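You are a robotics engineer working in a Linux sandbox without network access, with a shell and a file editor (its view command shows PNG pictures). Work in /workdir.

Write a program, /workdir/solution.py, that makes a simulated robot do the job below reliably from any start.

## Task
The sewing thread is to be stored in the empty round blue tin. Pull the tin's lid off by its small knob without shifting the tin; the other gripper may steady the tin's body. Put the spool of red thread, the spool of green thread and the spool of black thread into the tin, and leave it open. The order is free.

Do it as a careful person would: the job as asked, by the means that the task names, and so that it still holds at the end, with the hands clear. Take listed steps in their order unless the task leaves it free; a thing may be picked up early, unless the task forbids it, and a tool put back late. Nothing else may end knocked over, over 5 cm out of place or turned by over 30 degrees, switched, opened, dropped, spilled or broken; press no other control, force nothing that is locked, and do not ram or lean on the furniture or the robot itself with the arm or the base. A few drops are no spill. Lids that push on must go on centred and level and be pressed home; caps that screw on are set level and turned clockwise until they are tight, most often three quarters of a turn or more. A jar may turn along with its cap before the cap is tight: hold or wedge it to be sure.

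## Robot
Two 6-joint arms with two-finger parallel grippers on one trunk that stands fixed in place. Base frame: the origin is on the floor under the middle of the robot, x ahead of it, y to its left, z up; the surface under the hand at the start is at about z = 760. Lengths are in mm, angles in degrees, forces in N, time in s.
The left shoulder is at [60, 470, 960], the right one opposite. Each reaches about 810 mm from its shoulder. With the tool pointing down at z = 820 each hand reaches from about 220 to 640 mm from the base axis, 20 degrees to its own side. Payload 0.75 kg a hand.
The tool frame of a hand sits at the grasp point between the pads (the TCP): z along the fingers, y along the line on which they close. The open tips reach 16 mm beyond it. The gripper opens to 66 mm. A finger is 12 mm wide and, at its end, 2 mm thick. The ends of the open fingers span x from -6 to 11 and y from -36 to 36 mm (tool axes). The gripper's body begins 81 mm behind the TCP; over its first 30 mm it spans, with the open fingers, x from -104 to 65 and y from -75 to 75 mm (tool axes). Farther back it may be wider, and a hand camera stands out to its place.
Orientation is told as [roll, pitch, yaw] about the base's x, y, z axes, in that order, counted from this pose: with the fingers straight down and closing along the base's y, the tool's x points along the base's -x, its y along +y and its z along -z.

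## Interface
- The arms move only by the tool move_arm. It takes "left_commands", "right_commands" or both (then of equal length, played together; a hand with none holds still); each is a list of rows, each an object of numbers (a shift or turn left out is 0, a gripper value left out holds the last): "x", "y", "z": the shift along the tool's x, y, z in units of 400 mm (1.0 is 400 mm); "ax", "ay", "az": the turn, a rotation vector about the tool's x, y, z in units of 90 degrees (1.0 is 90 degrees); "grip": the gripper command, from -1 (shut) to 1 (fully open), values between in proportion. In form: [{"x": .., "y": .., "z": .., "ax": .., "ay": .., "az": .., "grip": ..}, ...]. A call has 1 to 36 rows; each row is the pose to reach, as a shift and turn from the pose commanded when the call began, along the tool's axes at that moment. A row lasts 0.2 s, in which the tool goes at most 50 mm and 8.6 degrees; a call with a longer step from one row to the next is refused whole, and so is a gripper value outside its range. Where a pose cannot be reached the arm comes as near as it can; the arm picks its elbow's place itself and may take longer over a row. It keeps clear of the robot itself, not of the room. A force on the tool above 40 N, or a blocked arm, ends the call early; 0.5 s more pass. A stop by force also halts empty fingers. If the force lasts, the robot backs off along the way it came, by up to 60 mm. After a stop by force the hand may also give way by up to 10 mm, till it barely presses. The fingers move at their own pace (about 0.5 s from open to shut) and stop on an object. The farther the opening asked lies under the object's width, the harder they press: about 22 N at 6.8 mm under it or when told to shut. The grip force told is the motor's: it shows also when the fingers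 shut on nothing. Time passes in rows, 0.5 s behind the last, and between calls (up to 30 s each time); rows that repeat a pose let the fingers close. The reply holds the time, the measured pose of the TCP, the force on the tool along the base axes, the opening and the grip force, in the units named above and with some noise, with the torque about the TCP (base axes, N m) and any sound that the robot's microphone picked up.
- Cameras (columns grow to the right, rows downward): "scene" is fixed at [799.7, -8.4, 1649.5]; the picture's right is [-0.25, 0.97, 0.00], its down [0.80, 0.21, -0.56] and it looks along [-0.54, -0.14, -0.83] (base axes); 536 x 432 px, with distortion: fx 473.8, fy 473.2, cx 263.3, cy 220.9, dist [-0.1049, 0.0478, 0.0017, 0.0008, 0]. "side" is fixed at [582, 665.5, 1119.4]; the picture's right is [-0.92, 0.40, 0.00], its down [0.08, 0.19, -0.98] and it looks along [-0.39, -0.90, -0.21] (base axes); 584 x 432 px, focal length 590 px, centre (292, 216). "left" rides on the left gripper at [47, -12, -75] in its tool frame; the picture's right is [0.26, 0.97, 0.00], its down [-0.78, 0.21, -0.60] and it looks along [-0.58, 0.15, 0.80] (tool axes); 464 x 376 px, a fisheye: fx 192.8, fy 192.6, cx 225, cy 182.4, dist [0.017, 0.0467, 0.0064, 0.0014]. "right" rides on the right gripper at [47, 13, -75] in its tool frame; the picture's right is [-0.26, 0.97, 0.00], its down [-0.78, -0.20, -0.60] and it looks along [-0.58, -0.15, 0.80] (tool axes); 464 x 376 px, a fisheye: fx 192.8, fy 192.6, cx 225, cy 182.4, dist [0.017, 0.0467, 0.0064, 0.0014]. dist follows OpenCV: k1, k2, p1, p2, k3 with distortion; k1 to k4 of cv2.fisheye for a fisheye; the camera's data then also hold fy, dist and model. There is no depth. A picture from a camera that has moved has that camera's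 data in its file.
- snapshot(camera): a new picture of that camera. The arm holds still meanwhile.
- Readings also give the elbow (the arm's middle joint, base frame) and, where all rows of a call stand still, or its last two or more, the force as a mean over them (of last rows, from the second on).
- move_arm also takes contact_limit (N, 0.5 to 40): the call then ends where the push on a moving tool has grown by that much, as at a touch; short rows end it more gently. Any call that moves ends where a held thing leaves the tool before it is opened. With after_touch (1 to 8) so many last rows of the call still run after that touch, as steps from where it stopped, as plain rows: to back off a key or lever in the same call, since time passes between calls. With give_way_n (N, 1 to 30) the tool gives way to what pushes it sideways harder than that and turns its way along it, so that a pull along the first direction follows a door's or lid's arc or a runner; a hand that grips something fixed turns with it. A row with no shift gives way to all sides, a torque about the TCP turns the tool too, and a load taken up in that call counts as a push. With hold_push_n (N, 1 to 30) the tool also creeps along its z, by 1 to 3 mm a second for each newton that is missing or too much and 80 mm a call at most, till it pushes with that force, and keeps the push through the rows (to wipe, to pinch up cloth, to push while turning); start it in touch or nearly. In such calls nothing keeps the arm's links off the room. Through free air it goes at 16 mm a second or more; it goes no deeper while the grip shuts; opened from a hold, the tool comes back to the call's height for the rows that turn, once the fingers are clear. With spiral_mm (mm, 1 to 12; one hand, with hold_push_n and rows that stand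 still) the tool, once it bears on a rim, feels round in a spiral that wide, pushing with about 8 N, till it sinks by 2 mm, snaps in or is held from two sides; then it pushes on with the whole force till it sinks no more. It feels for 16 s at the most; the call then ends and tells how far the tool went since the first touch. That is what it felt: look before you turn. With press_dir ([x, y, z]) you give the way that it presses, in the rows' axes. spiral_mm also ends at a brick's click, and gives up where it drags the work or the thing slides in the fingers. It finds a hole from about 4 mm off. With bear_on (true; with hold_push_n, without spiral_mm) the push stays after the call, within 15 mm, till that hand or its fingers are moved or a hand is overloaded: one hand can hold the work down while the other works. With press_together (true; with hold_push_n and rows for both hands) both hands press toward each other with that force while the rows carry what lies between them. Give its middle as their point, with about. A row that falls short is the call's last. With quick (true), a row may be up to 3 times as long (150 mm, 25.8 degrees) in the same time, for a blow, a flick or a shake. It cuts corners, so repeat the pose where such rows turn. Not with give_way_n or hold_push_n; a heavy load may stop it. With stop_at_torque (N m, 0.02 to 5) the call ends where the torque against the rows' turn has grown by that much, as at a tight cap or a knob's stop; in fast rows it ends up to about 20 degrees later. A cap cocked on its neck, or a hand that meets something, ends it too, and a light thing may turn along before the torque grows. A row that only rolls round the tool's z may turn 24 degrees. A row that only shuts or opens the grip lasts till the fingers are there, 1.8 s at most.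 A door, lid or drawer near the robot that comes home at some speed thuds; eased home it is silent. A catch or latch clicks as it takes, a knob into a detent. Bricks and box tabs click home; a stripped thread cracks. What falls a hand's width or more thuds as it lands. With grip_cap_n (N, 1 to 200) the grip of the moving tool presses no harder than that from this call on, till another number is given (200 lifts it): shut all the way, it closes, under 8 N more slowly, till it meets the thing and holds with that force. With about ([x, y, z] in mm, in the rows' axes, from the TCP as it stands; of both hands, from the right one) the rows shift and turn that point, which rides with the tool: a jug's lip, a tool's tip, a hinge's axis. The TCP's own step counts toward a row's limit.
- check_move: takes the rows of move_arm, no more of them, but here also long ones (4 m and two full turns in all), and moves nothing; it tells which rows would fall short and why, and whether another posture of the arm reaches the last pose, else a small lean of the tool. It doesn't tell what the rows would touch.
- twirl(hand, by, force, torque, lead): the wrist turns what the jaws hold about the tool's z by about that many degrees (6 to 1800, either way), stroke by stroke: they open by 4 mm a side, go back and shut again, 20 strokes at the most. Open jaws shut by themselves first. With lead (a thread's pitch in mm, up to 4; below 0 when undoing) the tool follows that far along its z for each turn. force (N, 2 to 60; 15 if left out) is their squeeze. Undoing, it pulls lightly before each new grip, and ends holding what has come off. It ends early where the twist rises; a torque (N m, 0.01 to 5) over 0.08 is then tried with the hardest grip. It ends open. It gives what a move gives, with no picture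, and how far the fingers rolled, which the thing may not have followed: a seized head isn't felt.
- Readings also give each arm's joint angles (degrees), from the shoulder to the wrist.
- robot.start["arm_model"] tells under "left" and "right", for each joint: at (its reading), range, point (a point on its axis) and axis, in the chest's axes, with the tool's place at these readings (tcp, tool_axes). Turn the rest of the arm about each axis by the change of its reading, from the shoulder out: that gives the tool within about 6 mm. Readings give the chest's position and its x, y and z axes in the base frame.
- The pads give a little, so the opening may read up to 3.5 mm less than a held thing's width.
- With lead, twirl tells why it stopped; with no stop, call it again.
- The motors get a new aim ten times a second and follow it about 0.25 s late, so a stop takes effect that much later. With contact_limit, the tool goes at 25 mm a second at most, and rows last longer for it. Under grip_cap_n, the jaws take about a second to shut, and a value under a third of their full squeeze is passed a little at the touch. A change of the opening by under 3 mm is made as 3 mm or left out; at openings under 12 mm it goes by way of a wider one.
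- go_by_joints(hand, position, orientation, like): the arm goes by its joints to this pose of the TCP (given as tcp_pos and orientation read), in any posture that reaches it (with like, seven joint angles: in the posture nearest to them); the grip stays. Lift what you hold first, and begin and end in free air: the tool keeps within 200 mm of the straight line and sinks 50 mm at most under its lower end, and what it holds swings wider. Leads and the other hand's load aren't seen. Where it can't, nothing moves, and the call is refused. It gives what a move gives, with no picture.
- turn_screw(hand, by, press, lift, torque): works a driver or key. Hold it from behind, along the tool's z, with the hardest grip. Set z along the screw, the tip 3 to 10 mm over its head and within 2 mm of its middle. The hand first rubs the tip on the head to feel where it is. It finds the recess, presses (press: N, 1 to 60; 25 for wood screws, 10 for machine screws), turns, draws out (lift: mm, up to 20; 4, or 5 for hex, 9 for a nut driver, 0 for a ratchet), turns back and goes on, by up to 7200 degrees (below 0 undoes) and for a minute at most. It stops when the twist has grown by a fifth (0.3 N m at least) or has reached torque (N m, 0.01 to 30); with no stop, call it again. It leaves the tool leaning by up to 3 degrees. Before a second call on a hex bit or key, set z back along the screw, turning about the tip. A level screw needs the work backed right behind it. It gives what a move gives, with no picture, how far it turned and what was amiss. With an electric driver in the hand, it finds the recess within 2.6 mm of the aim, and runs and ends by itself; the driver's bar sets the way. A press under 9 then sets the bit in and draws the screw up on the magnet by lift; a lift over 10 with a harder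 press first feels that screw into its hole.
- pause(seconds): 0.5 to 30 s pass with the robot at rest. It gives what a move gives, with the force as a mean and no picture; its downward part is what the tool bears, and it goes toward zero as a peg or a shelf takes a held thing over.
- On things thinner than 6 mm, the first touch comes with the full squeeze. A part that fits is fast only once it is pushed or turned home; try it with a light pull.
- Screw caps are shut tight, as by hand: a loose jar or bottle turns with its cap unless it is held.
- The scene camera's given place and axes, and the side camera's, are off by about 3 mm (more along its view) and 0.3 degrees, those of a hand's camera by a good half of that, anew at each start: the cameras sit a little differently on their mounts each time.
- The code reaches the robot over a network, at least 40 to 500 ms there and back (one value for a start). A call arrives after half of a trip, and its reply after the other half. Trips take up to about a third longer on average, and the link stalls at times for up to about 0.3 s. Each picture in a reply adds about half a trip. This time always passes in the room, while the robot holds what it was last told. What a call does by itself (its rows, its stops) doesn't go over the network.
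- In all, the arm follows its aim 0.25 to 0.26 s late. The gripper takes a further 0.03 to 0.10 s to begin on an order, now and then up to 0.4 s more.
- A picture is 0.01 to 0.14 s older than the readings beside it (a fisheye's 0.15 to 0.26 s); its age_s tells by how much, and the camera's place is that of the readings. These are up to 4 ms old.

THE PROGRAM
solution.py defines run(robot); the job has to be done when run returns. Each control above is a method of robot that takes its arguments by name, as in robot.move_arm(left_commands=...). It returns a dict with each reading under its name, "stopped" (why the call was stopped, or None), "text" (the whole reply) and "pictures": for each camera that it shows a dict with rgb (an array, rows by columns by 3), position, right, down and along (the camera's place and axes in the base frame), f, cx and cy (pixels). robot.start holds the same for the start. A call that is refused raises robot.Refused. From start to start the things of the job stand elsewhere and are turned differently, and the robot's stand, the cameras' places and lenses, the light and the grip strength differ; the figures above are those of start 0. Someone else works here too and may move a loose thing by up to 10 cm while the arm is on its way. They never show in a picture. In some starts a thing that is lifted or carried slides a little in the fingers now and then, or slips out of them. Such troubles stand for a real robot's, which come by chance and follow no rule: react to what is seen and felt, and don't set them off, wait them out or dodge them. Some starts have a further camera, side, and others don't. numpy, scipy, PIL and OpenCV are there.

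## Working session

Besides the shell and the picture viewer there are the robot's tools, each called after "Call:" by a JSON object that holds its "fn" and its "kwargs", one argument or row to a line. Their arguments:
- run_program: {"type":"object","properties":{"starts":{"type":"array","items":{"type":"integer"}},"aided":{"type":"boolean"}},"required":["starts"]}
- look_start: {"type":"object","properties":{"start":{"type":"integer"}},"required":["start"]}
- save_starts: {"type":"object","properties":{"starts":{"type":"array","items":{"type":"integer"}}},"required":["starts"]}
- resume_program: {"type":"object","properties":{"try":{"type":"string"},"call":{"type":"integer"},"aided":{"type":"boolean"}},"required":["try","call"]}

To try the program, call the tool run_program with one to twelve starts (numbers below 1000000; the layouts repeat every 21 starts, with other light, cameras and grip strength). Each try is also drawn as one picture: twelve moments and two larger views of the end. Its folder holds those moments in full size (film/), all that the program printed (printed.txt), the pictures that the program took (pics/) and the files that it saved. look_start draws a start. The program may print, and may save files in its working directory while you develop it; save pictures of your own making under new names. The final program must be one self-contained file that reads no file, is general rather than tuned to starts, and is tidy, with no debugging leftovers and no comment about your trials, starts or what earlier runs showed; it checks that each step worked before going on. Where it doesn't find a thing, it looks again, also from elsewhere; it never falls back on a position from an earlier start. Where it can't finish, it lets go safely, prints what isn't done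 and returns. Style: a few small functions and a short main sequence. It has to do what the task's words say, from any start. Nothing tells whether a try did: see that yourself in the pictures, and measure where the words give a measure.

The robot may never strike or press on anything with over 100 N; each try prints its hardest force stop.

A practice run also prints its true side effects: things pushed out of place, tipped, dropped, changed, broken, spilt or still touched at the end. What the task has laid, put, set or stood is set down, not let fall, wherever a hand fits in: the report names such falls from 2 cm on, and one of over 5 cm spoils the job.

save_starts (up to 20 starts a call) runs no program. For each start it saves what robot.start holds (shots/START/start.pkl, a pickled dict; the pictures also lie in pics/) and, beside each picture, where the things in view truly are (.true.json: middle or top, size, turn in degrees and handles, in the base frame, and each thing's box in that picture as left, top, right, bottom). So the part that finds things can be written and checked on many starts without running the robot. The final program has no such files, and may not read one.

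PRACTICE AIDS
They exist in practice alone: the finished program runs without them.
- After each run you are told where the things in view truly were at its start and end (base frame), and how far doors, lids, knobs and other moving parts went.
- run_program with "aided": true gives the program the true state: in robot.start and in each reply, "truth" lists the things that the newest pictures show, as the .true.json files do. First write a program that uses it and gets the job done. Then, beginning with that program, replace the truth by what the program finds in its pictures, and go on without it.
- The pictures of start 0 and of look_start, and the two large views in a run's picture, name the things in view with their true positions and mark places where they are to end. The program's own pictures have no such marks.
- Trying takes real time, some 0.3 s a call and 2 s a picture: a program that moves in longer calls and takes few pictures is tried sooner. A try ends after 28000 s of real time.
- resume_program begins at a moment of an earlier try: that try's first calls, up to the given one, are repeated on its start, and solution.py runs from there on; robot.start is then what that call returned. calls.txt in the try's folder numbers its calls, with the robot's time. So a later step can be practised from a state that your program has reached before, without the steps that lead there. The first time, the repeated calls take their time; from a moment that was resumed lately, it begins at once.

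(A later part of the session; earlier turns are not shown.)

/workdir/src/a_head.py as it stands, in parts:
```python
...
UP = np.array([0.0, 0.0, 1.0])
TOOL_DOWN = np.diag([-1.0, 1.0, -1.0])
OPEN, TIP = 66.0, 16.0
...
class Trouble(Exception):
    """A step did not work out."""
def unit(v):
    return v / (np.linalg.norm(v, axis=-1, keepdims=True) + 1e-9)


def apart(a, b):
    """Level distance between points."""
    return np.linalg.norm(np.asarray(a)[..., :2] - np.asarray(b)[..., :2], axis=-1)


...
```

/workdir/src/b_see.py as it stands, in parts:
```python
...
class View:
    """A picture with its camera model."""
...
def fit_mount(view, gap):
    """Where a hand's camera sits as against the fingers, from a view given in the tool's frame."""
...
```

```bash
cd /workdir; cat > src/c_arm.py <<'E'
# ---------------------------------------------------------------- moving

def tool_axes(heading, lean):
    """The tool's axes with the fingers leaning from straight down toward heading, closing level."""
    return Rotation.from_euler("ZY", [heading, -lean], degrees=True).as_matrix() @ TOOL_DOWN


class Arm:
    """One arm. Its poses are the readings put right by what its camera has seen (skew and rise)."""

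    def __init__(self, robot, name):
        self.robot, self.name, self.side = robot, name, 1 if name == "left" else -1
        self.reading, self.skew, self.rise = robot.start, np.eye(3), 0.0
        joints = np.array(robot.start["arm_model"][name]["point"])
        self.shoulder = joints[1] + robot.start["chest position"]
        self.tool_length = np.linalg.norm(joints[5] - robot.start["arm_model"][name]["tcp"])
        self.reach = np.linalg.norm(joints[3] - joints[1]) + np.linalg.norm(joints[5] - joints[3]) - 11
        self.aim = position, axes = self.read_pose()
        view = View(robot.start["pictures"][name])
        self.camera_axes = view.axes @ axes
        self.camera_given = self.camera = (view.position - position) @ axes

    def read_pose(self):
        turn = Rotation.from_euler("xyz", self.reading[self.name + "_orientation"], degrees=True)
        return np.array(self.reading[self.name + "_tcp_pos"]), turn.as_matrix() @ TOOL_DOWN

    @property
    def position(self):
        return self.read_pose()[0] + self.rise * UP

    @property
    def axes(self):
        return self.skew @ self.read_pose()[1]

    @property
    def gap(self):
        return self.reading[self.name + "_finger_gap"]

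    def heading_to(self, point):
        return np.degrees(np.arctan2(point[1] - self.shoulder[1], point[0] - self.shoulder[0]))

    def wrist_offset(self, position, axes):
        return position - self.rise * UP - self.tool_length * (self.skew.T @ axes)[:, 2] - self.shoulder

    def reaches(self, position, axes, spare=0.0):
        return np.linalg.norm(self.wrist_offset(position, axes), axis=-1) <= self.reach - spare

    def send(self, position, axes, step=40.0, gap=None, hold=0):
        """Command a straight move to a pose in the readings' terms."""
        start, start_axes = self.aim
        shift = (position - start) @ start_axes
        turn = Rotation.from_matrix(start_axes.T @ axes).as_rotvec(degrees=True)
        count = int(min(np.ceil(max(np.linalg.norm(shift) / step, np.linalg.norm(turn) / 7, 1)), 36 - hold))
        grip = {} if gap is None else {"grip": 2 * gap / OPEN - 1}
        rows = [dict(zip(("x", "y", "z", "ax", "ay", "az"), (np.r_[shift / 400, turn / 90] * min(k / count, 1)).tolist()), **grip)
                for k in range(1, count + hold + 1)]
        self.reading = self.robot.move_arm(**{self.name + "_commands": rows})
        self.aim = self.read_pose() if self.reading["stopped"] else (position, axes)
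        if self.reading["stopped"]:
            raise Trouble(f"the {self.name} arm was stopped")

    def nudge(self, shift, step=40.0):
        self.send(self.aim[0] + shift, self.aim[1], step)

    def grip(self, gap):
        self.send(*self.aim, gap=gap, hold=1)

    def go(self, position, axes=None, step=40.0, gap=None, within=5.0):
        """Move the TCP there, or as near as the arm reaches, and make up for its lag."""
        axes = self.skew @ self.aim[1] if axes is None else axes
        wrist = self.wrist_offset(position, axes)
        beyond = np.hypot(*wrist[:2]) - np.sqrt((self.reach + 3) ** 2 - wrist[2] ** 2)
        target = position - self.rise * UP - max(beyond, 0) * unit(wrist * [1, 1, 0])
        self.send(target, self.skew.T @ axes, step, gap)
        for _ in range(4):
            miss = target - self.read_pose()[0]
            if np.linalg.norm(miss) < within:
                break
            self.nudge(miss, step)

    def look(self):
        view = View(self.robot.snapshot(camera=self.name)["pictures"][self.name])
        axes = view.axes.T @ self.camera_axes
        position = view.position - axes @ self.camera_given + self.rise * UP
        view.position, view.axes = position + self.skew @ axes @ self.camera, view.axes @ self.skew.T
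        return view

    def find_camera(self):
        """Place the hand's camera by the open fingers that it sees."""
        view = self.look()
        view.position, view.axes = self.camera_given, self.camera_axes
        camera, fit = fit_mount(view, self.gap)
        if fit > 0.2:
            self.camera = camera
        return fit > 0.2


E
cat > dev/logwrap.py <<'E'


_run = run
def run(robot):
    import pickle, time, traceback
    log = [('start', {}, robot.start)]
    class Spy:
        def __getattr__(self, name):
            item = getattr(robot, name)
            if not callable(item) or isinstance(item, type): return item
            def call(**kw):
                rep = item(**kw); log.append((name, kw, rep)); return rep
            return call
    globals()['LOG'] = log
    try: _run(Spy())
    finally:
        for _, _, r in log: r.pop('arm_model', None) if r is not robot.start else None
        pickle.dump(log, open('log.pkl', 'wb'))
E
cat src/a_head.py src/b_see.py src/c_arm.py > solution.py; cat >> solution.py <<'E'
def run(robot):
    T=robot.start['truth']; tin=np.array([t for t in T if t['name']=='trimmings tin'][0]['centre']); sps=[np.array(t['centre']) for t in T if t['name']=='thread spool']
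    arms=[Arm(robot,n) for n in('left','right')]
    for a in arms:
        a.go(np.array([tin[0]-40,a.side*440,1000]),tool_axes(0,0),within=30); a.look()
    robot.snapshot(camera='scene')
    def least(a,p,h):
        return next((l for l in range(0,45,3) if a.reaches(p,tool_axes(h,l),5)),45)
    for a in arms:
        h=a.heading_to(tin)
        for z,dl,dh in((930,0,0),(890,0,0),(900,10,35)):
            p=np.r_[tin[:2],z]; l=min(least(a,p,h+dh)+dl,36); a.go(p,tool_axes(h+dh,l),within=6); a.look()
        a.go(np.r_[tin[:2],930])
        for sp in sps:
            if (sp[1]>tin[1])!=(a.side>0): continue
            h=a.heading_to(sp); l=max(least(a,np.r_[sp[:2],900],h),20 if a.side>0 else 0)
            a.go(np.r_[sp[:2],910],tool_axes(h,l),within=8); a.look()
            a.go(np.r_[sp[:2],870],within=8); a.look()
            if apart(sp,tin)>170: a.go(np.r_[sp[:2],835],within=8); a.look()
            a.go(np.r_[sp[:2],920],within=15)
        a.go(np.array([tin[0]-40,a.side*440,1000]),tool_axes(0,0),within=30)
E
cat dev/logwrap.py >> solution.py
```

```text
(no output)
```

Call:
{"fn": "run_program", "kwargs": {
  "starts": [1,4,8,14,16,18],
  "aided": true
}}

```text
start 1: the program ran to its end; ended at 52 s after 55 calls; force stops 0; side effects: none; picture: runs/006_start1/film.png
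truly, at the start (base frame, mm): trimmings tin middle [500.0, 50.0, 802.0], turned 90.0 degrees; thread spool middle [370.0, 168.0, 781.0], turned -135.0 degrees; thread spool middle [361.0, -177.0, 781.0], turned -26.0 degrees; thread spool middle [478.0, -167.0, 781.0], turned 137.0 degrees; lid middle [500.0, 50.0, 848.0], turned 90.0 degrees
truly, at the end (base frame, mm): trimmings tin middle [501.0, 49.0, 802.0], turned 90.0 degrees; thread spool middle [370.0, 168.0, 781.0], turned -135.0 degrees; thread spool middle [402.0, -225.0, 781.0], turned -32.0 degrees; thread spool middle [478.0, -167.0, 781.0], turned 137.0 degrees; bead bowl middle [700.0, -350.0, 783.0], turned 90.0 degrees; ornament stand middle [722.0, -530.0, 864.0], turned 90.0 degrees; yarn ball middle [779.0, 329.0, 806.0], turned 110.0 degrees; lid middle [815.0, -320.0, 844.0], turned 90.0 degrees; outlet switch middle [400.0, 762.0, 765.0], turned to 12.0 degrees (shut -12.0, open 12.0); star ornament middle [686.0, -695.0, 762.0], turned 110.0 degrees; bead jar middle [815.0, -320.0, 804.0], turned 90.0 degrees; lid middle [501.0, 49.0, 848.0], turned 90.0 degrees
truly, parts that move: outlet switch turns from -12 (shut) to 12 (open) degrees: 12 at the start, 12 to 12 on the way, 12 at the end

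start 4: the program ran to its end; ended at 54 s after 54 calls; force stops 0; side effects: none; picture: runs/006_start4/film.png
truly, at the start (base frame, mm): trimmings tin middle [450.0, -100.0, 802.0], turned 90.0 degrees; thread spool middle [407.0, 31.0, 781.0], turned -67.0 degrees; thread spool middle [448.0, -316.0, 781.0], turned 156.0 degrees; thread spool middle [520.0, -359.0, 781.0], turned -178.0 degrees; lid middle [450.0, -100.0, 848.0], turned 90.0 degrees
truly, at the end (base frame, mm): trimmings tin middle [450.0, -100.0, 802.0], turned 90.0 degrees; thread spool middle [407.0, 31.0, 781.0], turned -67.0 degrees; thread spool middle [448.0, -316.0, 781.0], turned 156.0 degrees; thread spool middle [520.0, -359.0, 781.0], turned -178.0 degrees; bead bowl middle [650.0, -500.0, 783.0], turned 90.0 degrees; lid middle [450.0, -100.0, 848.0], turned 90.0 degrees; lid middle [765.0, -470.0, 844.0], turned 90.0 degrees; bead jar middle [765.0, -470.0, 804.0], turned 90.0 degrees; ornament stand middle [672.0, -680.0, 864.0], turned 90.0 degrees; pipe cleaner middle [703.0, -222.0, 763.0]; pipe cleaner middle [732.0, -223.0, 763.0]
truly, parts that move: outlet switch turns from -12 (shut) to 12 (open) degrees: 12 at the start, 12 to 12 on the way, 12 at the end

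start 8: the program ran to its end; ended at 49 s after 54 calls; force stops 0; side effects: none; picture: runs/006_start8/film.png
truly, at the start (base frame, mm): trimmings tin middle [550.0, 0.0, 802.0], turned 90.0 degrees; thread spool middle [519.0, 210.0, 781.0], turned 9.0 degrees; thread spool middle [470.0, -192.0, 781.0], turned -5.0 degrees; thread spool middle [516.0, -138.0, 781.0], turned 138.0 degrees; lid middle [550.0, 0.0, 848.0], turned 90.0 degrees
truly, at the end (base frame, mm): trimmings tin middle [550.0, 0.0, 802.0], turned 90.0 degrees; thread spool middle [519.0, 210.0, 781.0], turned 9.0 degrees; thread spool middle [470.0, -192.0, 781.0], turned -5.0 degrees; thread spool middle [516.0, -138.0, 781.0], turned 138.0 degrees; bead bowl middle [750.0, -400.0, 783.0], turned 90.0 degrees; glue gun plug middle [530.0, 712.0, 774.0], turned 90.0 degrees; ornament stand middle [772.0, -580.0, 864.0], turned 90.0 degrees; outlet switch middle [450.0, 712.0, 765.0], turned to 12.0 degrees (shut -12.0, open 12.0); lid middle [865.0, -370.0, 844.0], turned 90.0 degrees; yarn ball middle [829.0, 279.0, 806.0], turned 110.0 degrees; bead jar middle [865.0, -370.0, 804.0], turned 90.0 degrees; star ornament middle [736.0, -745.0, 762.0], turned 110.0 degrees
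truly, parts that move: outlet switch turns from -12 (shut) to 12 (open) degrees: 12 at the start, 12 to 12 on the way, 12 at the end

start 14: the program ran to its end; ended at 48 s after 58 calls; force stops 0; side effects: none; picture: runs/006_start14/film.png
truly, at the start (base frame, mm): trimmings tin middle [450.0, -100.0, 802.0], turned 90.0 degrees; thread spool middle [476.0, 57.0, 781.0], turned 49.0 degrees; thread spool middle [372.0, -312.0, 781.0], turned 127.0 degrees; thread spool middle [515.0, -288.0, 781.0], turned -88.0 degrees; lid middle [450.0, -100.0, 848.0], turned 90.0 degrees; bead bowl middle [650.0, -500.0, 783.0], turned 90.0 degrees; pipe cleaner middle [703.0, -222.0, 763.0]; pipe cleaner middle [732.0, -223.0, 763.0]; lid middle [765.0, -470.0, 844.0], turned 90.0 degrees
truly, at the end (base frame, mm): trimmings tin middle [450.0, -100.0, 802.0], turned 90.0 degrees; thread spool middle [463.0, 117.0, 781.0], turned 43.0 degrees; thread spool middle [372.0, -312.0, 781.0], turned 127.0 degrees; thread spool middle [515.0, -288.0, 781.0], turned -88.0 degrees; glue gun plug middle [430.0, 612.0, 774.0], turned 90.0 degrees; outlet switch middle [350.0, 612.0, 765.0], turned to 12.0 degrees (shut -12.0, open 12.0); bead bowl middle [650.0, -500.0, 783.0], turned 90.0 degrees; lid middle [450.0, -100.0, 848.0], turned 90.0 degrees; lid middle [765.0, -470.0, 844.0], turned 90.0 degrees; bead jar middle [765.0, -470.0, 804.0], turned 90.0 degrees; ornament stand middle [672.0, -680.0, 864.0], turned 90.0 degrees; pipe cleaner middle [703.0, -222.0, 763.0]; pipe cleaner middle [732.0, -223.0, 763.0]
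truly, parts that move: outlet switch turns from -12 (shut) to 12 (open) degrees: 12 at the start, 12 to 12 on the way, 12 at the end

start 16: the program ran to its end; ended at 58 s after 49 calls; force stops 0; side effects: none; picture: runs/006_start16/film.png
truly, at the start (base frame, mm): trimmings tin middle [450.0, 0.0, 802.0], turned 90.0 degrees; thread spool middle [432.0, 155.0, 781.0], turned 61.0 degrees; thread spool middle [389.0, -151.0, 781.0], turned -154.0 degrees; thread spool middle [542.0, -187.0, 781.0], turned 154.0 degrees; lid middle [450.0, 0.0, 848.0], turned 90.0 degrees; bead bowl middle [650.0, -400.0, 783.0], turned 90.0 degrees; pipe cleaner middle [703.0, -122.0, 763.0]
truly, at the end (base frame, mm): trimmings tin middle [450.0, 0.0, 802.0], turned 90.0 degrees; thread spool middle [432.0, 155.0, 781.0], turned 61.0 degrees; thread spool middle [389.0, -151.0, 781.0], turned -154.0 degrees; thread spool middle [542.0, -187.0, 781.0], turned 154.0 degrees; bead bowl middle [650.0, -400.0, 783.0], turned 90.0 degrees; glue gun plug middle [430.0, 712.0, 774.0], turned 90.0 degrees; outlet switch middle [350.0, 712.0, 765.0], turned to 12.0 degrees (shut -12.0, open 12.0); ornament stand middle [672.0, -580.0, 864.0], turned 90.0 degrees; lid middle [765.0, -370.0, 844.0], turned 90.0 degrees; yarn ball middle [729.0, 279.0, 806.0], turned 110.0 degrees; bead jar middle [765.0, -370.0, 804.0], turned 90.0 degrees; star ornament middle [636.0, -745.0, 762.0], turned 110.0 degrees
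truly, parts that move: outlet switch turns from -12 (shut) to 12 (open) degrees: 12 at the start, 12 to 12 on the way, 12 at the end

start 18: the program ran to its end; ended at 49 s after 53 calls; force stops 0; side effects: none; picture: runs/006_start18/film.png
truly, at the start (base frame, mm): trimmings tin middle [450.0, -100.0, 802.0], turned 90.0 degrees; thread spool middle [354.0, 195.0, 781.0], turned 76.0 degrees; thread spool middle [397.0, -277.0, 781.0], turned -102.0 degrees; thread spool middle [456.0, -264.0, 781.0], turned 88.0 degrees; lid middle [450.0, -100.0, 848.0], turned 90.0 degrees; bead bowl middle [650.0, -500.0, 783.0], turned 90.0 degrees; lid middle [765.0, -470.0, 844.0], turned 90.0 degrees; bead jar middle [765.0, -470.0, 804.0], turned 90.0 degrees; pipe cleaner middle [703.0, -222.0, 763.0]; pipe cleaner middle [732.0, -223.0, 763.0]
truly, at the end (base frame, mm): trimmings tin middle [450.0, -100.0, 802.0], turned 90.0 degrees; thread spool middle [354.0, 195.0, 781.0], turned 76.0 degrees; thread spool middle [397.0, -277.0, 781.0], turned -102.0 degrees; thread spool middle [456.0, -264.0, 781.0], turned 88.0 degrees; glue gun plug middle [430.0, 612.0, 774.0], turned 90.0 degrees; outlet switch middle [350.0, 612.0, 765.0], turned to 12.0 degrees (shut -12.0, open 12.0); bead bowl middle [650.0, -500.0, 783.0], turned 90.0 degrees; lid middle [450.0, -100.0, 848.0], turned 90.0 degrees; lid middle [765.0, -470.0, 844.0], turned 90.0 degrees; bead jar middle [765.0, -470.0, 804.0], turned 90.0 degrees; ornament stand middle [672.0, -680.0, 864.0], turned 90.0 degrees; pipe cleaner middle [703.0, -222.0, 763.0]; pipe cleaner middle [732.0, -223.0, 763.0]
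truly, parts that move: outlet switch turns from -12 (shut) to 12 (open) degrees: 12 at the start, 12 to 12 on the way, 12 at the end
```

```bash
cd /workdir && ls -la . src dev runs && cat src/a_head.py src/b_see.py
```

```text
.:
total 52
drwxr-xr-x  8 agent agent  4096 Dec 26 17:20 .
drwxr-xr-x 22 root  root   4096 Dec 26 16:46 ..
drwxr-xr-x  2 agent agent  4096 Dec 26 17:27 dev
drwxr-xr-x  2 agent agent  4096 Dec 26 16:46 pics
drwxr-xr-x 11 agent agent  4096 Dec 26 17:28 runs
drwxr-xr-x 42 agent agent  4096 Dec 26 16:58 shots
-rw-r--r--  1 agent agent 20316 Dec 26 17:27 solution.py
drwxr-xr-x  2 agent agent  4096 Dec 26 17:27 src
drwxr-xr-x  3 agent agent  4096 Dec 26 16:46 start0

dev:
total 14184
drwxr-xr-x 2 agent agent    4096 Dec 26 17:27 .
drwxr-xr-x 8 agent agent    4096 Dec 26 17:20 ..
-rw-r--r-- 1 agent agent    3028 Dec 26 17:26 a.txt
-rw-r--r-- 1 agent agent    3018 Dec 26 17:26 b.txt
-rw-r--r-- 1 agent agent    2327 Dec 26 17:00 base_exp.py
-rw-r--r-- 1 agent agent    1588 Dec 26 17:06 cam.py
-rw-r--r-- 1 agent agent    1002 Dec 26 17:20 ev.py
-rw-r--r-- 1 agent agent    2639 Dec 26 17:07 lidfit.py
-rw-r--r-- 1 agent agent     590 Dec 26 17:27 logwrap.py
-rw-r--r-- 1 agent agent    3062 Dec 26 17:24 plan0.py
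-rw-r--r-- 1 agent agent 3688582 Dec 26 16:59 scene_a.png
-rw-r--r-- 1 agent agent 3745690 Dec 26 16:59 scene_b.png
-rw-r--r-- 1 agent agent     544 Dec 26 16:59 sheet.py
-rw-r--r-- 1 agent agent 1416992 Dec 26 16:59 sheet_right.png
-rw-r--r-- 1 agent agent 1952812 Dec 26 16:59 sheet_side.png
-rw-r--r-- 1 agent agent    1026 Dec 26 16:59 summ.py
-rw-r--r-- 1 agent agent  396416 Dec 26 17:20 t.png
-rw-r--r-- 1 agent agent    1342 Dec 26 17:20 t1.py
-rw-r--r-- 1 agent agent 3241120 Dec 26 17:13 t2.png
-rw-r--r-- 1 agent agent     664 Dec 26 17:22 t2.py
-rw-r--r-- 1 agent agent     654 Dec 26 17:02 tile.py
-rw-r--r-- 1 agent agent     902 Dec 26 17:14 tips0.py
-rw-r--r-- 1 agent agent    2993 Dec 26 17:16 tips1.py
-rw-r--r-- 1 agent agent     904 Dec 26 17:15 tips2.py

runs:
total 44
drwxr-xr-x 11 agent agent 4096 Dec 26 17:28 .
drwxr-xr-x  8 agent agent 4096 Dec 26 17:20 ..
drwxr-xr-x  4 agent agent 4096 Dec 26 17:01 003_start0
drwxr-xr-x  4 agent agent 4096 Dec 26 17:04 004_start0
drwxr-xr-x  4 agent agent 4096 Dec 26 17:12 005_start0
drwxr-xr-x  4 agent agent 4096 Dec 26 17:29 006_start1
drwxr-xr-x  4 agent agent 4096 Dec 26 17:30 006_start14
drwxr-xr-x  4 agent agent 4096 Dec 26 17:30 006_start16
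drwxr-xr-x  4 agent agent 4096 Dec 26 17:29 006_start18
drwxr-xr-x  4 agent agent 4096 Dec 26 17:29 006_start4
drwxr-xr-x  4 agent agent 4096 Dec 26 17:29 006_start8

src:
total 36
drwxr-xr-x 2 agent agent  4096 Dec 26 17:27 .
drwxr-xr-x 8 agent agent  4096 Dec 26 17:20 ..
-rw-r--r-- 1 agent agent  1258 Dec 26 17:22 a_head.py
-rw-r--r-- 1 agent agent 12729 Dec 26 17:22 b_see.py
-rw-r--r-- 1 agent agent  4524 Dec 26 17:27 c_arm.py
"""Open the blue tin by its knob, lay the lid aside and stand the three thread spools in the tin."""
import itertools

import cv2
import numpy as np
from scipy import ndimage
from scipy.spatial.transform import Rotation

# Lengths are in mm. A pose of a round thing is (x, y, z, lean x, lean y): a point on its axis,
# and the way that axis leans from the vertical, in radians.
TABLE = 760.0
TIN_RADIUS, TIN_HEIGHT, TIN_FLOOR = 98.0, 85.0, 3.5
LID_RADIUS, LID_SKIRT, LID_SEAT = 101.0, 12.0, TABLE + 71.0
KNOB_RADIUS, KNOB_HEIGHT = 10.0, 30.0
FLANGE_RADIUS, THREAD_RADIUS, SPOOL_HALF, THREAD_HALF = 14.0, 12.0, 21.5, 18.0
COLOURS = ("red", "green", "black")

UP = np.array([0.0, 0.0, 1.0])
TOOL_DOWN = np.diag([-1.0, 1.0, -1.0])
OPEN, TIP = 66.0, 16.0
NUDGE = np.array([40, 40, 40, 0.4, 0.4])


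class Trouble(Exception):
    """A step did not work out."""


def unit(v):
    return v / (np.linalg.norm(v, axis=-1, keepdims=True) + 1e-9)


def apart(a, b):
    """Level distance between points."""
    return np.linalg.norm(np.asarray(a)[..., :2] - np.asarray(b)[..., :2], axis=-1)


def axis_of(pose):
    angle = np.linalg.norm(pose[..., 3:], axis=-1, keepdims=True)
    return np.concatenate([unit(pose[..., 3:]) * np.sin(angle), np.cos(angle)], axis=-1)


# ---------------------------------------------------------------- seeing

class View:
    """A picture with its camera model."""

    def __init__(self, picture):
        self.position = np.array(picture["position"], float)
        self.axes = np.array([picture["right"], picture["down"], picture["along"]], float)
        self.focal = np.array([picture["f"], picture.get("fy", picture["f"])])
        self.centre = np.array([picture["cx"], picture["cy"]])
        self.dist = np.array(picture.get("dist", np.zeros(5)), float)
        self.fisheye = picture.get("model") == "fisheye"
        rgb = cv2.GaussianBlur(picture["rgb"].astype(np.float32), (0, 0), 0.6)
        light = rgb.min(axis=2)
        white = np.median(rgb[light >= np.percentile(light, 88)], axis=0)
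        self.rgb = rgb / white
        self.light = self.rgb.min(axis=2)
        self.blue = np.log((self.rgb[..., 2] + 0.08) / (self.rgb[..., 0] + 0.08))

    def pixel(self, points):
        q = (points - self.position) @ self.axes.T
        if self.fisheye:
            r = np.hypot(q[..., 0], q[..., 1]) + 1e-9
            angle = np.arctan2(r, q[..., 2])
            bent = angle * np.polyval(np.r_[self.dist[3::-1], 1], angle ** 2)
            return q[..., :2] * (bent / r)[..., None] * self.focal + self.centre
        k1, k2, p1, p2, k3 = self.dist
        x, y = np.moveaxis(q[..., :2] / np.maximum(q[..., 2:], 1), -1, 0)
        r2 = x * x + y * y
        gain = np.polyval([k3, k2, k1, 1], np.minimum(r2, 1))
        return np.stack([x * gain + 2 * p1 * x * y + p2 * (r2 + 2 * x * x),
                         y * gain + 2 * p2 * x * y + p1 * (r2 + 2 * y * y)], -1) * self.focal + self.centre

    def sample(self, image, points):
        """The image's values where these points show; zero outside the picture."""
        uv = self.pixel(points).astype(np.float32)
        return np.concatenate([cv2.remap(image, uv[i:i + 30000], None, cv2.INTER_LINEAR) for i in range(0, len(uv), 30000)])


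class Probes:
    """Many guesses at a round thing's pose, with points given round its axis (angle 0 faces the camera)."""

    def __init__(self, view, poses, drop=0.0):
        axis = axis_of(poses)
        self.view, self.origin = view, poses[:, :3] - drop * axis
        sight = view.position - self.origin
        height = (sight * axis).sum(1, keepdims=True)
        across = sight - height * axis
        self.axis, self.front = axis * np.where(height < 0, -1, 1), unit(across)
        self.side = np.cross(self.axis, self.front)
        self.height, self.offset = np.abs(height), np.linalg.norm(across, axis=1, keepdims=True) + 1e-6
        self.pixel_size = np.linalg.norm(sight, axis=1, keepdims=True) / view.focal[0]

    def read(self, image, radius, angle, height):
        radius, angle, height, _ = np.broadcast_arrays(radius, angle, height, self.height)
        local = np.stack([radius * np.cos(angle), radius * np.sin(angle), height], -1)
        frames = np.stack([self.front, self.side, self.axis], 1)
        return self.view.sample(image, self.origin[:, None] + local @ frames)


def ring(count):
    return np.linspace(-np.pi, np.pi, count, endpoint=False)


def contrast(bright, dark):
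    return (bright - dark) / (bright + dark + 0.3)


def search(score, centre, spread, seeds=None, coarse=1.0, rounds=24):
    """Maximise score(guesses, coarseness) within centre +- spread, by differential evolution."""
    random = np.random.default_rng(0)
    guesses = centre + spread * random.uniform(-1, 1, (3000, len(centre))) if seeds is None else seeds
    for coarseness in coarse * np.linspace(1, 0, rounds) ** 3:
        values = score(guesses, coarseness)
        best = guesses[np.argsort(-values)[:24]]
        a, b, c = best[random.integers(len(best), size=(3, 200))]
        bred = a + 0.7 * (b - c) + 0.1 * coarseness * np.minimum(spread, NUDGE[:len(centre)]) * random.normal(size=a.shape)
        guesses = np.vstack([best, np.clip(bred, centre - spread, centre + spread)])
    return best[0], values.max()


def box(level, vertical=0.0, lean=0.0):
    return np.array([level, level, vertical, lean, lean], float)


def drum_edge(probes, radius, height, coarseness):
    """How well a dark drum's outline stands out against the table."""
    angle, step = ring(72), 1.2 * probes.pixel_size + 14 * coarseness
    level = np.where(probes.offset * np.cos(angle) > radius, 0, height)
    outside, inside = (probes.read(probes.view.light, radius + s, angle, level) for s in (step, -step))
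    return np.clip(contrast(outside, inside), 0, 0.45 - 0.25 * coarseness).mean(1)


def blue_share(probes, radius, angle, height):
    return np.clip((probes.read(probes.view.blue, radius, angle, height) - 0.15) / 0.2, 0, 1).mean(1)


def fit_tin(view, centre, spread, coarse=1.0):
    """The tin's pose (middle of its rim), open or shut, and how well it fits."""
    def score(poses, coarseness):
        probes = Probes(view, poses, drop=TIN_HEIGHT)
        wall = blue_share(probes, TIN_RADIUS, np.radians([-50, -25, 0, 25, 50] * 2), np.repeat([20, 60], 5))
        wall_shows = np.clip(probes.offset[:, 0] / TIN_RADIUS - 1.5, 0, 1)
        return drum_edge(probes, TIN_RADIUS, TIN_HEIGHT, coarseness) * (1 - wall_shows * (1 - wall))
    return search(score, centre, spread, coarse=coarse)


def fit_lid(view, centre, spread, coarse=1.0):
    """The lid's pose (middle of its lower edge) and how well it fits."""
    def score(poses, coarseness):
        probes = Probes(view, poses)
        top = blue_share(probes, np.resize([45, 85], 24), ring(24), LID_SKIRT)
        return drum_edge(probes, LID_RADIUS, LID_SKIRT, coarseness) * np.minimum(top / 0.6, 1)
    return search(score, centre, spread, coarse=coarse)


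def fit_knob(view, near, reach):
    """The middle of the knob's head, at the height of the point near, and how well it fits."""
    def score(poses, coarseness):
        probes = Probes(view, poses)
        step = 1.3 * probes.pixel_size + coarseness
        inside, outside, around = (probes.read(view.rgb, KNOB_RADIUS + s, ring(36), 0)
                                   for s in (-step, step, step + 2.5))
        edge = np.linalg.norm(contrast(outside, inside), axis=2)
        return (np.minimum(edge, 0.25) - np.minimum(np.linalg.norm(contrast(around, outside), axis=2), 0.1)).mean(1)
    pose, value = search(score, np.r_[near, 0, 0], box(reach), rounds=12)
    return pose[:3], value


def thread_map(view, colour):
    """How much each pixel looks like thread of this colour, from 0 to 1."""
    red, green, blue = np.moveaxis(view.rgb / (view.rgb.sum(axis=2, keepdims=True) + 0.3), -1, 0)
    redness, greenness = red - np.maximum(green, blue), green - np.maximum(red, blue)
    tint = {"red": (redness - 0.04) / 0.06, "green": (greenness - 0.015) / 0.025,
            "black": np.minimum.reduce([(0.08 - redness) / 0.04, (0.035 - greenness) / 0.02, (0.11 - blue + red) / 0.04])}
    return np.clip(np.minimum(tint[colour], (0.7 - view.light) / 0.15), 0, 1)


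def thread_top(probes, angle):
    """The height up to which the thread shows under the near flange."""
    overhang = np.sqrt(FLANGE_RADIUS ** 2 - (THREAD_RADIUS * np.sin(angle)) ** 2) - THREAD_RADIUS * np.cos(angle)
    hidden = overhang * np.maximum(probes.height - THREAD_HALF, 0) / np.maximum(probes.offset - FLANGE_RADIUS, 1)
    return np.maximum(THREAD_HALF - hidden, -THREAD_HALF)


def spool_patches(probes, thread, angles, shares):
    """How well a band of thread lies between two white flanges."""
    angle, share = (np.ravel(grid) for grid in np.meshgrid(np.radians(angles), shares))
    height = share * (thread_top(probes, angle) + THREAD_HALF) - THREAD_HALF
    band = probes.read(probes.view.light, THREAD_RADIUS, angle, height).mean(1)
    face = probes.read(probes.view.light, 9, ring(2 * len(angles)), SPOOL_HALF).min(1)
    return probes.read(thread, THREAD_RADIUS, angle, height).mean(1) * np.clip(contrast(face, band) / 0.15, 0, 1)


def spool_edges(probes, coarseness):
    """How well the edges of a spool's thread, hole and near flange stand out."""
    step = 0.9 * probes.pixel_size + 2 * coarseness
    sine = probes.offset / np.hypot(probes.offset, probes.height)
    cosine = np.sqrt(1 - sine ** 2)

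    def edge(radius, angle, height, outward, upward, image=probes.view.light):
        return contrast(*(probes.read(image, np.maximum(radius + s * outward, 0), angle, height + s * upward)
                          for s in (step, -step)))
    arc = np.radians(np.linspace(-54, 54, 9))
    graze = np.arccos(np.minimum(THREAD_RADIUS / probes.offset, 1)) * np.repeat([-1, 1], 4)
    rungs = np.tile([0.1, 0.3, 0.5, 0.7], 2) * (thread_top(probes, graze) + THREAD_HALF) - THREAD_HALF
    foot = edge(THREAD_RADIUS, arc, -THREAD_HALF, cosine, -sine)
    collar = edge(FLANGE_RADIUS, arc, THREAD_HALF, -cosine, sine)
    flanks = edge(THREAD_RADIUS, graze, rungs, 1, 0)
    hole = edge(3.4, ring(10), SPOOL_HALF, 1, 0)
    brim = np.linalg.norm(edge(FLANGE_RADIUS, np.radians(np.linspace(90, 270, 11)), SPOOL_HALF, 1, 0, probes.view.rgb), axis=2)
    parts = [np.clip(part, -0.1, cap).mean(1) for part, cap in ((foot, 0.4), (collar, 0.4), (flanks, 0.4), (hole, 0.25), (brim, 0.12))]
    return np.sum(parts, axis=0) / 2 + np.min(parts[:3], axis=0)


def rest_height(poses):
    """How high a spool's middle lies over its lowest point."""
    upright = np.abs(axis_of(poses)[..., 2])
    return SPOOL_HALF * upright + FLANGE_RADIUS * np.sqrt(1 - upright ** 2)


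def fit_spool(view, colour, centre, spread, seeds=None, floor=None):
    """A spool's pose (its middle) and how well it fits; with floor, it stands or lies at about that height."""
    thread = thread_map(view, colour)

    def score(poses, coarseness):
        probes = Probes(view, poses)
        value = spool_edges(probes, coarseness) * spool_patches(probes, thread, [-45, 0, 45], [0.25, 0.5, 0.75])
        if floor is None:
            return value
        lean = np.linalg.norm(poses[:, 3:], axis=1)
        height = np.where(lean < np.pi / 4, SPOOL_HALF, FLANGE_RADIUS)
        return value / (1 + ((poses[:, 2] - floor - height) / 30) ** 2 + np.sin(2 * lean) ** 2)
    return search(score, centre, spread, seeds, rounds=30)


def find_spool(view, colour, near, reach, floor=TABLE):
    """Search the table round near for a spool, standing or lying."""
    steps = np.arange(-reach, reach + 1, 3.0)
    spots = np.stack(np.meshgrid(steps + near[0], steps + near[1], floor + 18), -1).reshape(-1, 3)
    thread = thread_map(view, colour)
    beside_white = cv2.dilate(view.light, np.ones((31, 31))) > 0.45
    spots = spots[view.sample(cv2.dilate(thread, np.ones((25, 25))) * beside_white, spots[:, None])[:, 0] > 0.5]
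    stances = [[3.5, 0, 0]] + [[-4, np.pi / 2 * np.cos(a), np.pi / 2 * np.sin(a)] for a in ring(16)[:8]]
    seeds = [np.r_[near[:2], floor + SPOOL_HALF, 0, 0][None]]
    for stance in stances if len(spots) else []:
        poses = np.pad(spots, ((0, 0), (0, 2))) + np.r_[0, 0, stance]
        seeds.append(poses[np.argsort(-spool_patches(Probes(view, poses), thread, [-40, 40], [0.3, 0.7]))[:800]])
    return fit_spool(view, colour, np.r_[near[:2], floor + 18, 0, 0], box(reach, 14, 1.7), np.vstack(seeds), floor)


def finger_outline(gap):
    """Points along the edges of the fingers' ends (tool frame), and points just beyond them."""
    points, beyond = [], []
    for side in (1, -1):
        edges = (([5.2, 2.3, TIP], [3.9, 7.6, -18], [1, 0, 0.2]),
                 ([-5.2, 0.25, TIP], [10.4, 0, 0], [0, -1, 0]),
                 ([-5.2, 0.25, TIP], [-7.5, 2.2, -24], [-0.5, -1, 0]))
        for start, run, outward in edges:
            edge = (np.add(start, [0, gap / 2, 0]) + np.outer(np.linspace(0.12, 0.88, 8), run)) * [1, side, 1]
            points.append(edge)
            beyond.append(edge + np.multiply(outward, [1, side, 1]))
    return np.array(points), np.array(beyond)


def fit_mount(view, gap):
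    """Where a hand's camera sits as against the fingers, from a view given in the tool's frame."""
    points, beyond = finger_outline(gap)
    uv = view.pixel(points)
    along = unit(uv[:, -1:] - uv[:, :1])
    outward = view.pixel(beyond) - uv
    outward = unit(outward - along * (outward * along).sum(-1, keepdims=True)).reshape(-1, 2)
    bright = view.rgb.max(axis=2)

    def score(shifts, coarseness):
        uv, step = view.pixel(points.reshape(-1, 3) - shifts[:, None]), (1.2 + 2 * coarseness) * outward
        outside, inside = (cv2.remap(bright, (uv + s).astype(np.float32), None, cv2.INTER_LINEAR) for s in (step, -step))
        return (outside - inside).mean(1)
    shift, value = search(score, np.array([-3.0, 0, 0]), np.array([7.0, 6, 8]), rounds=16)
    return view.position + shift, value
```

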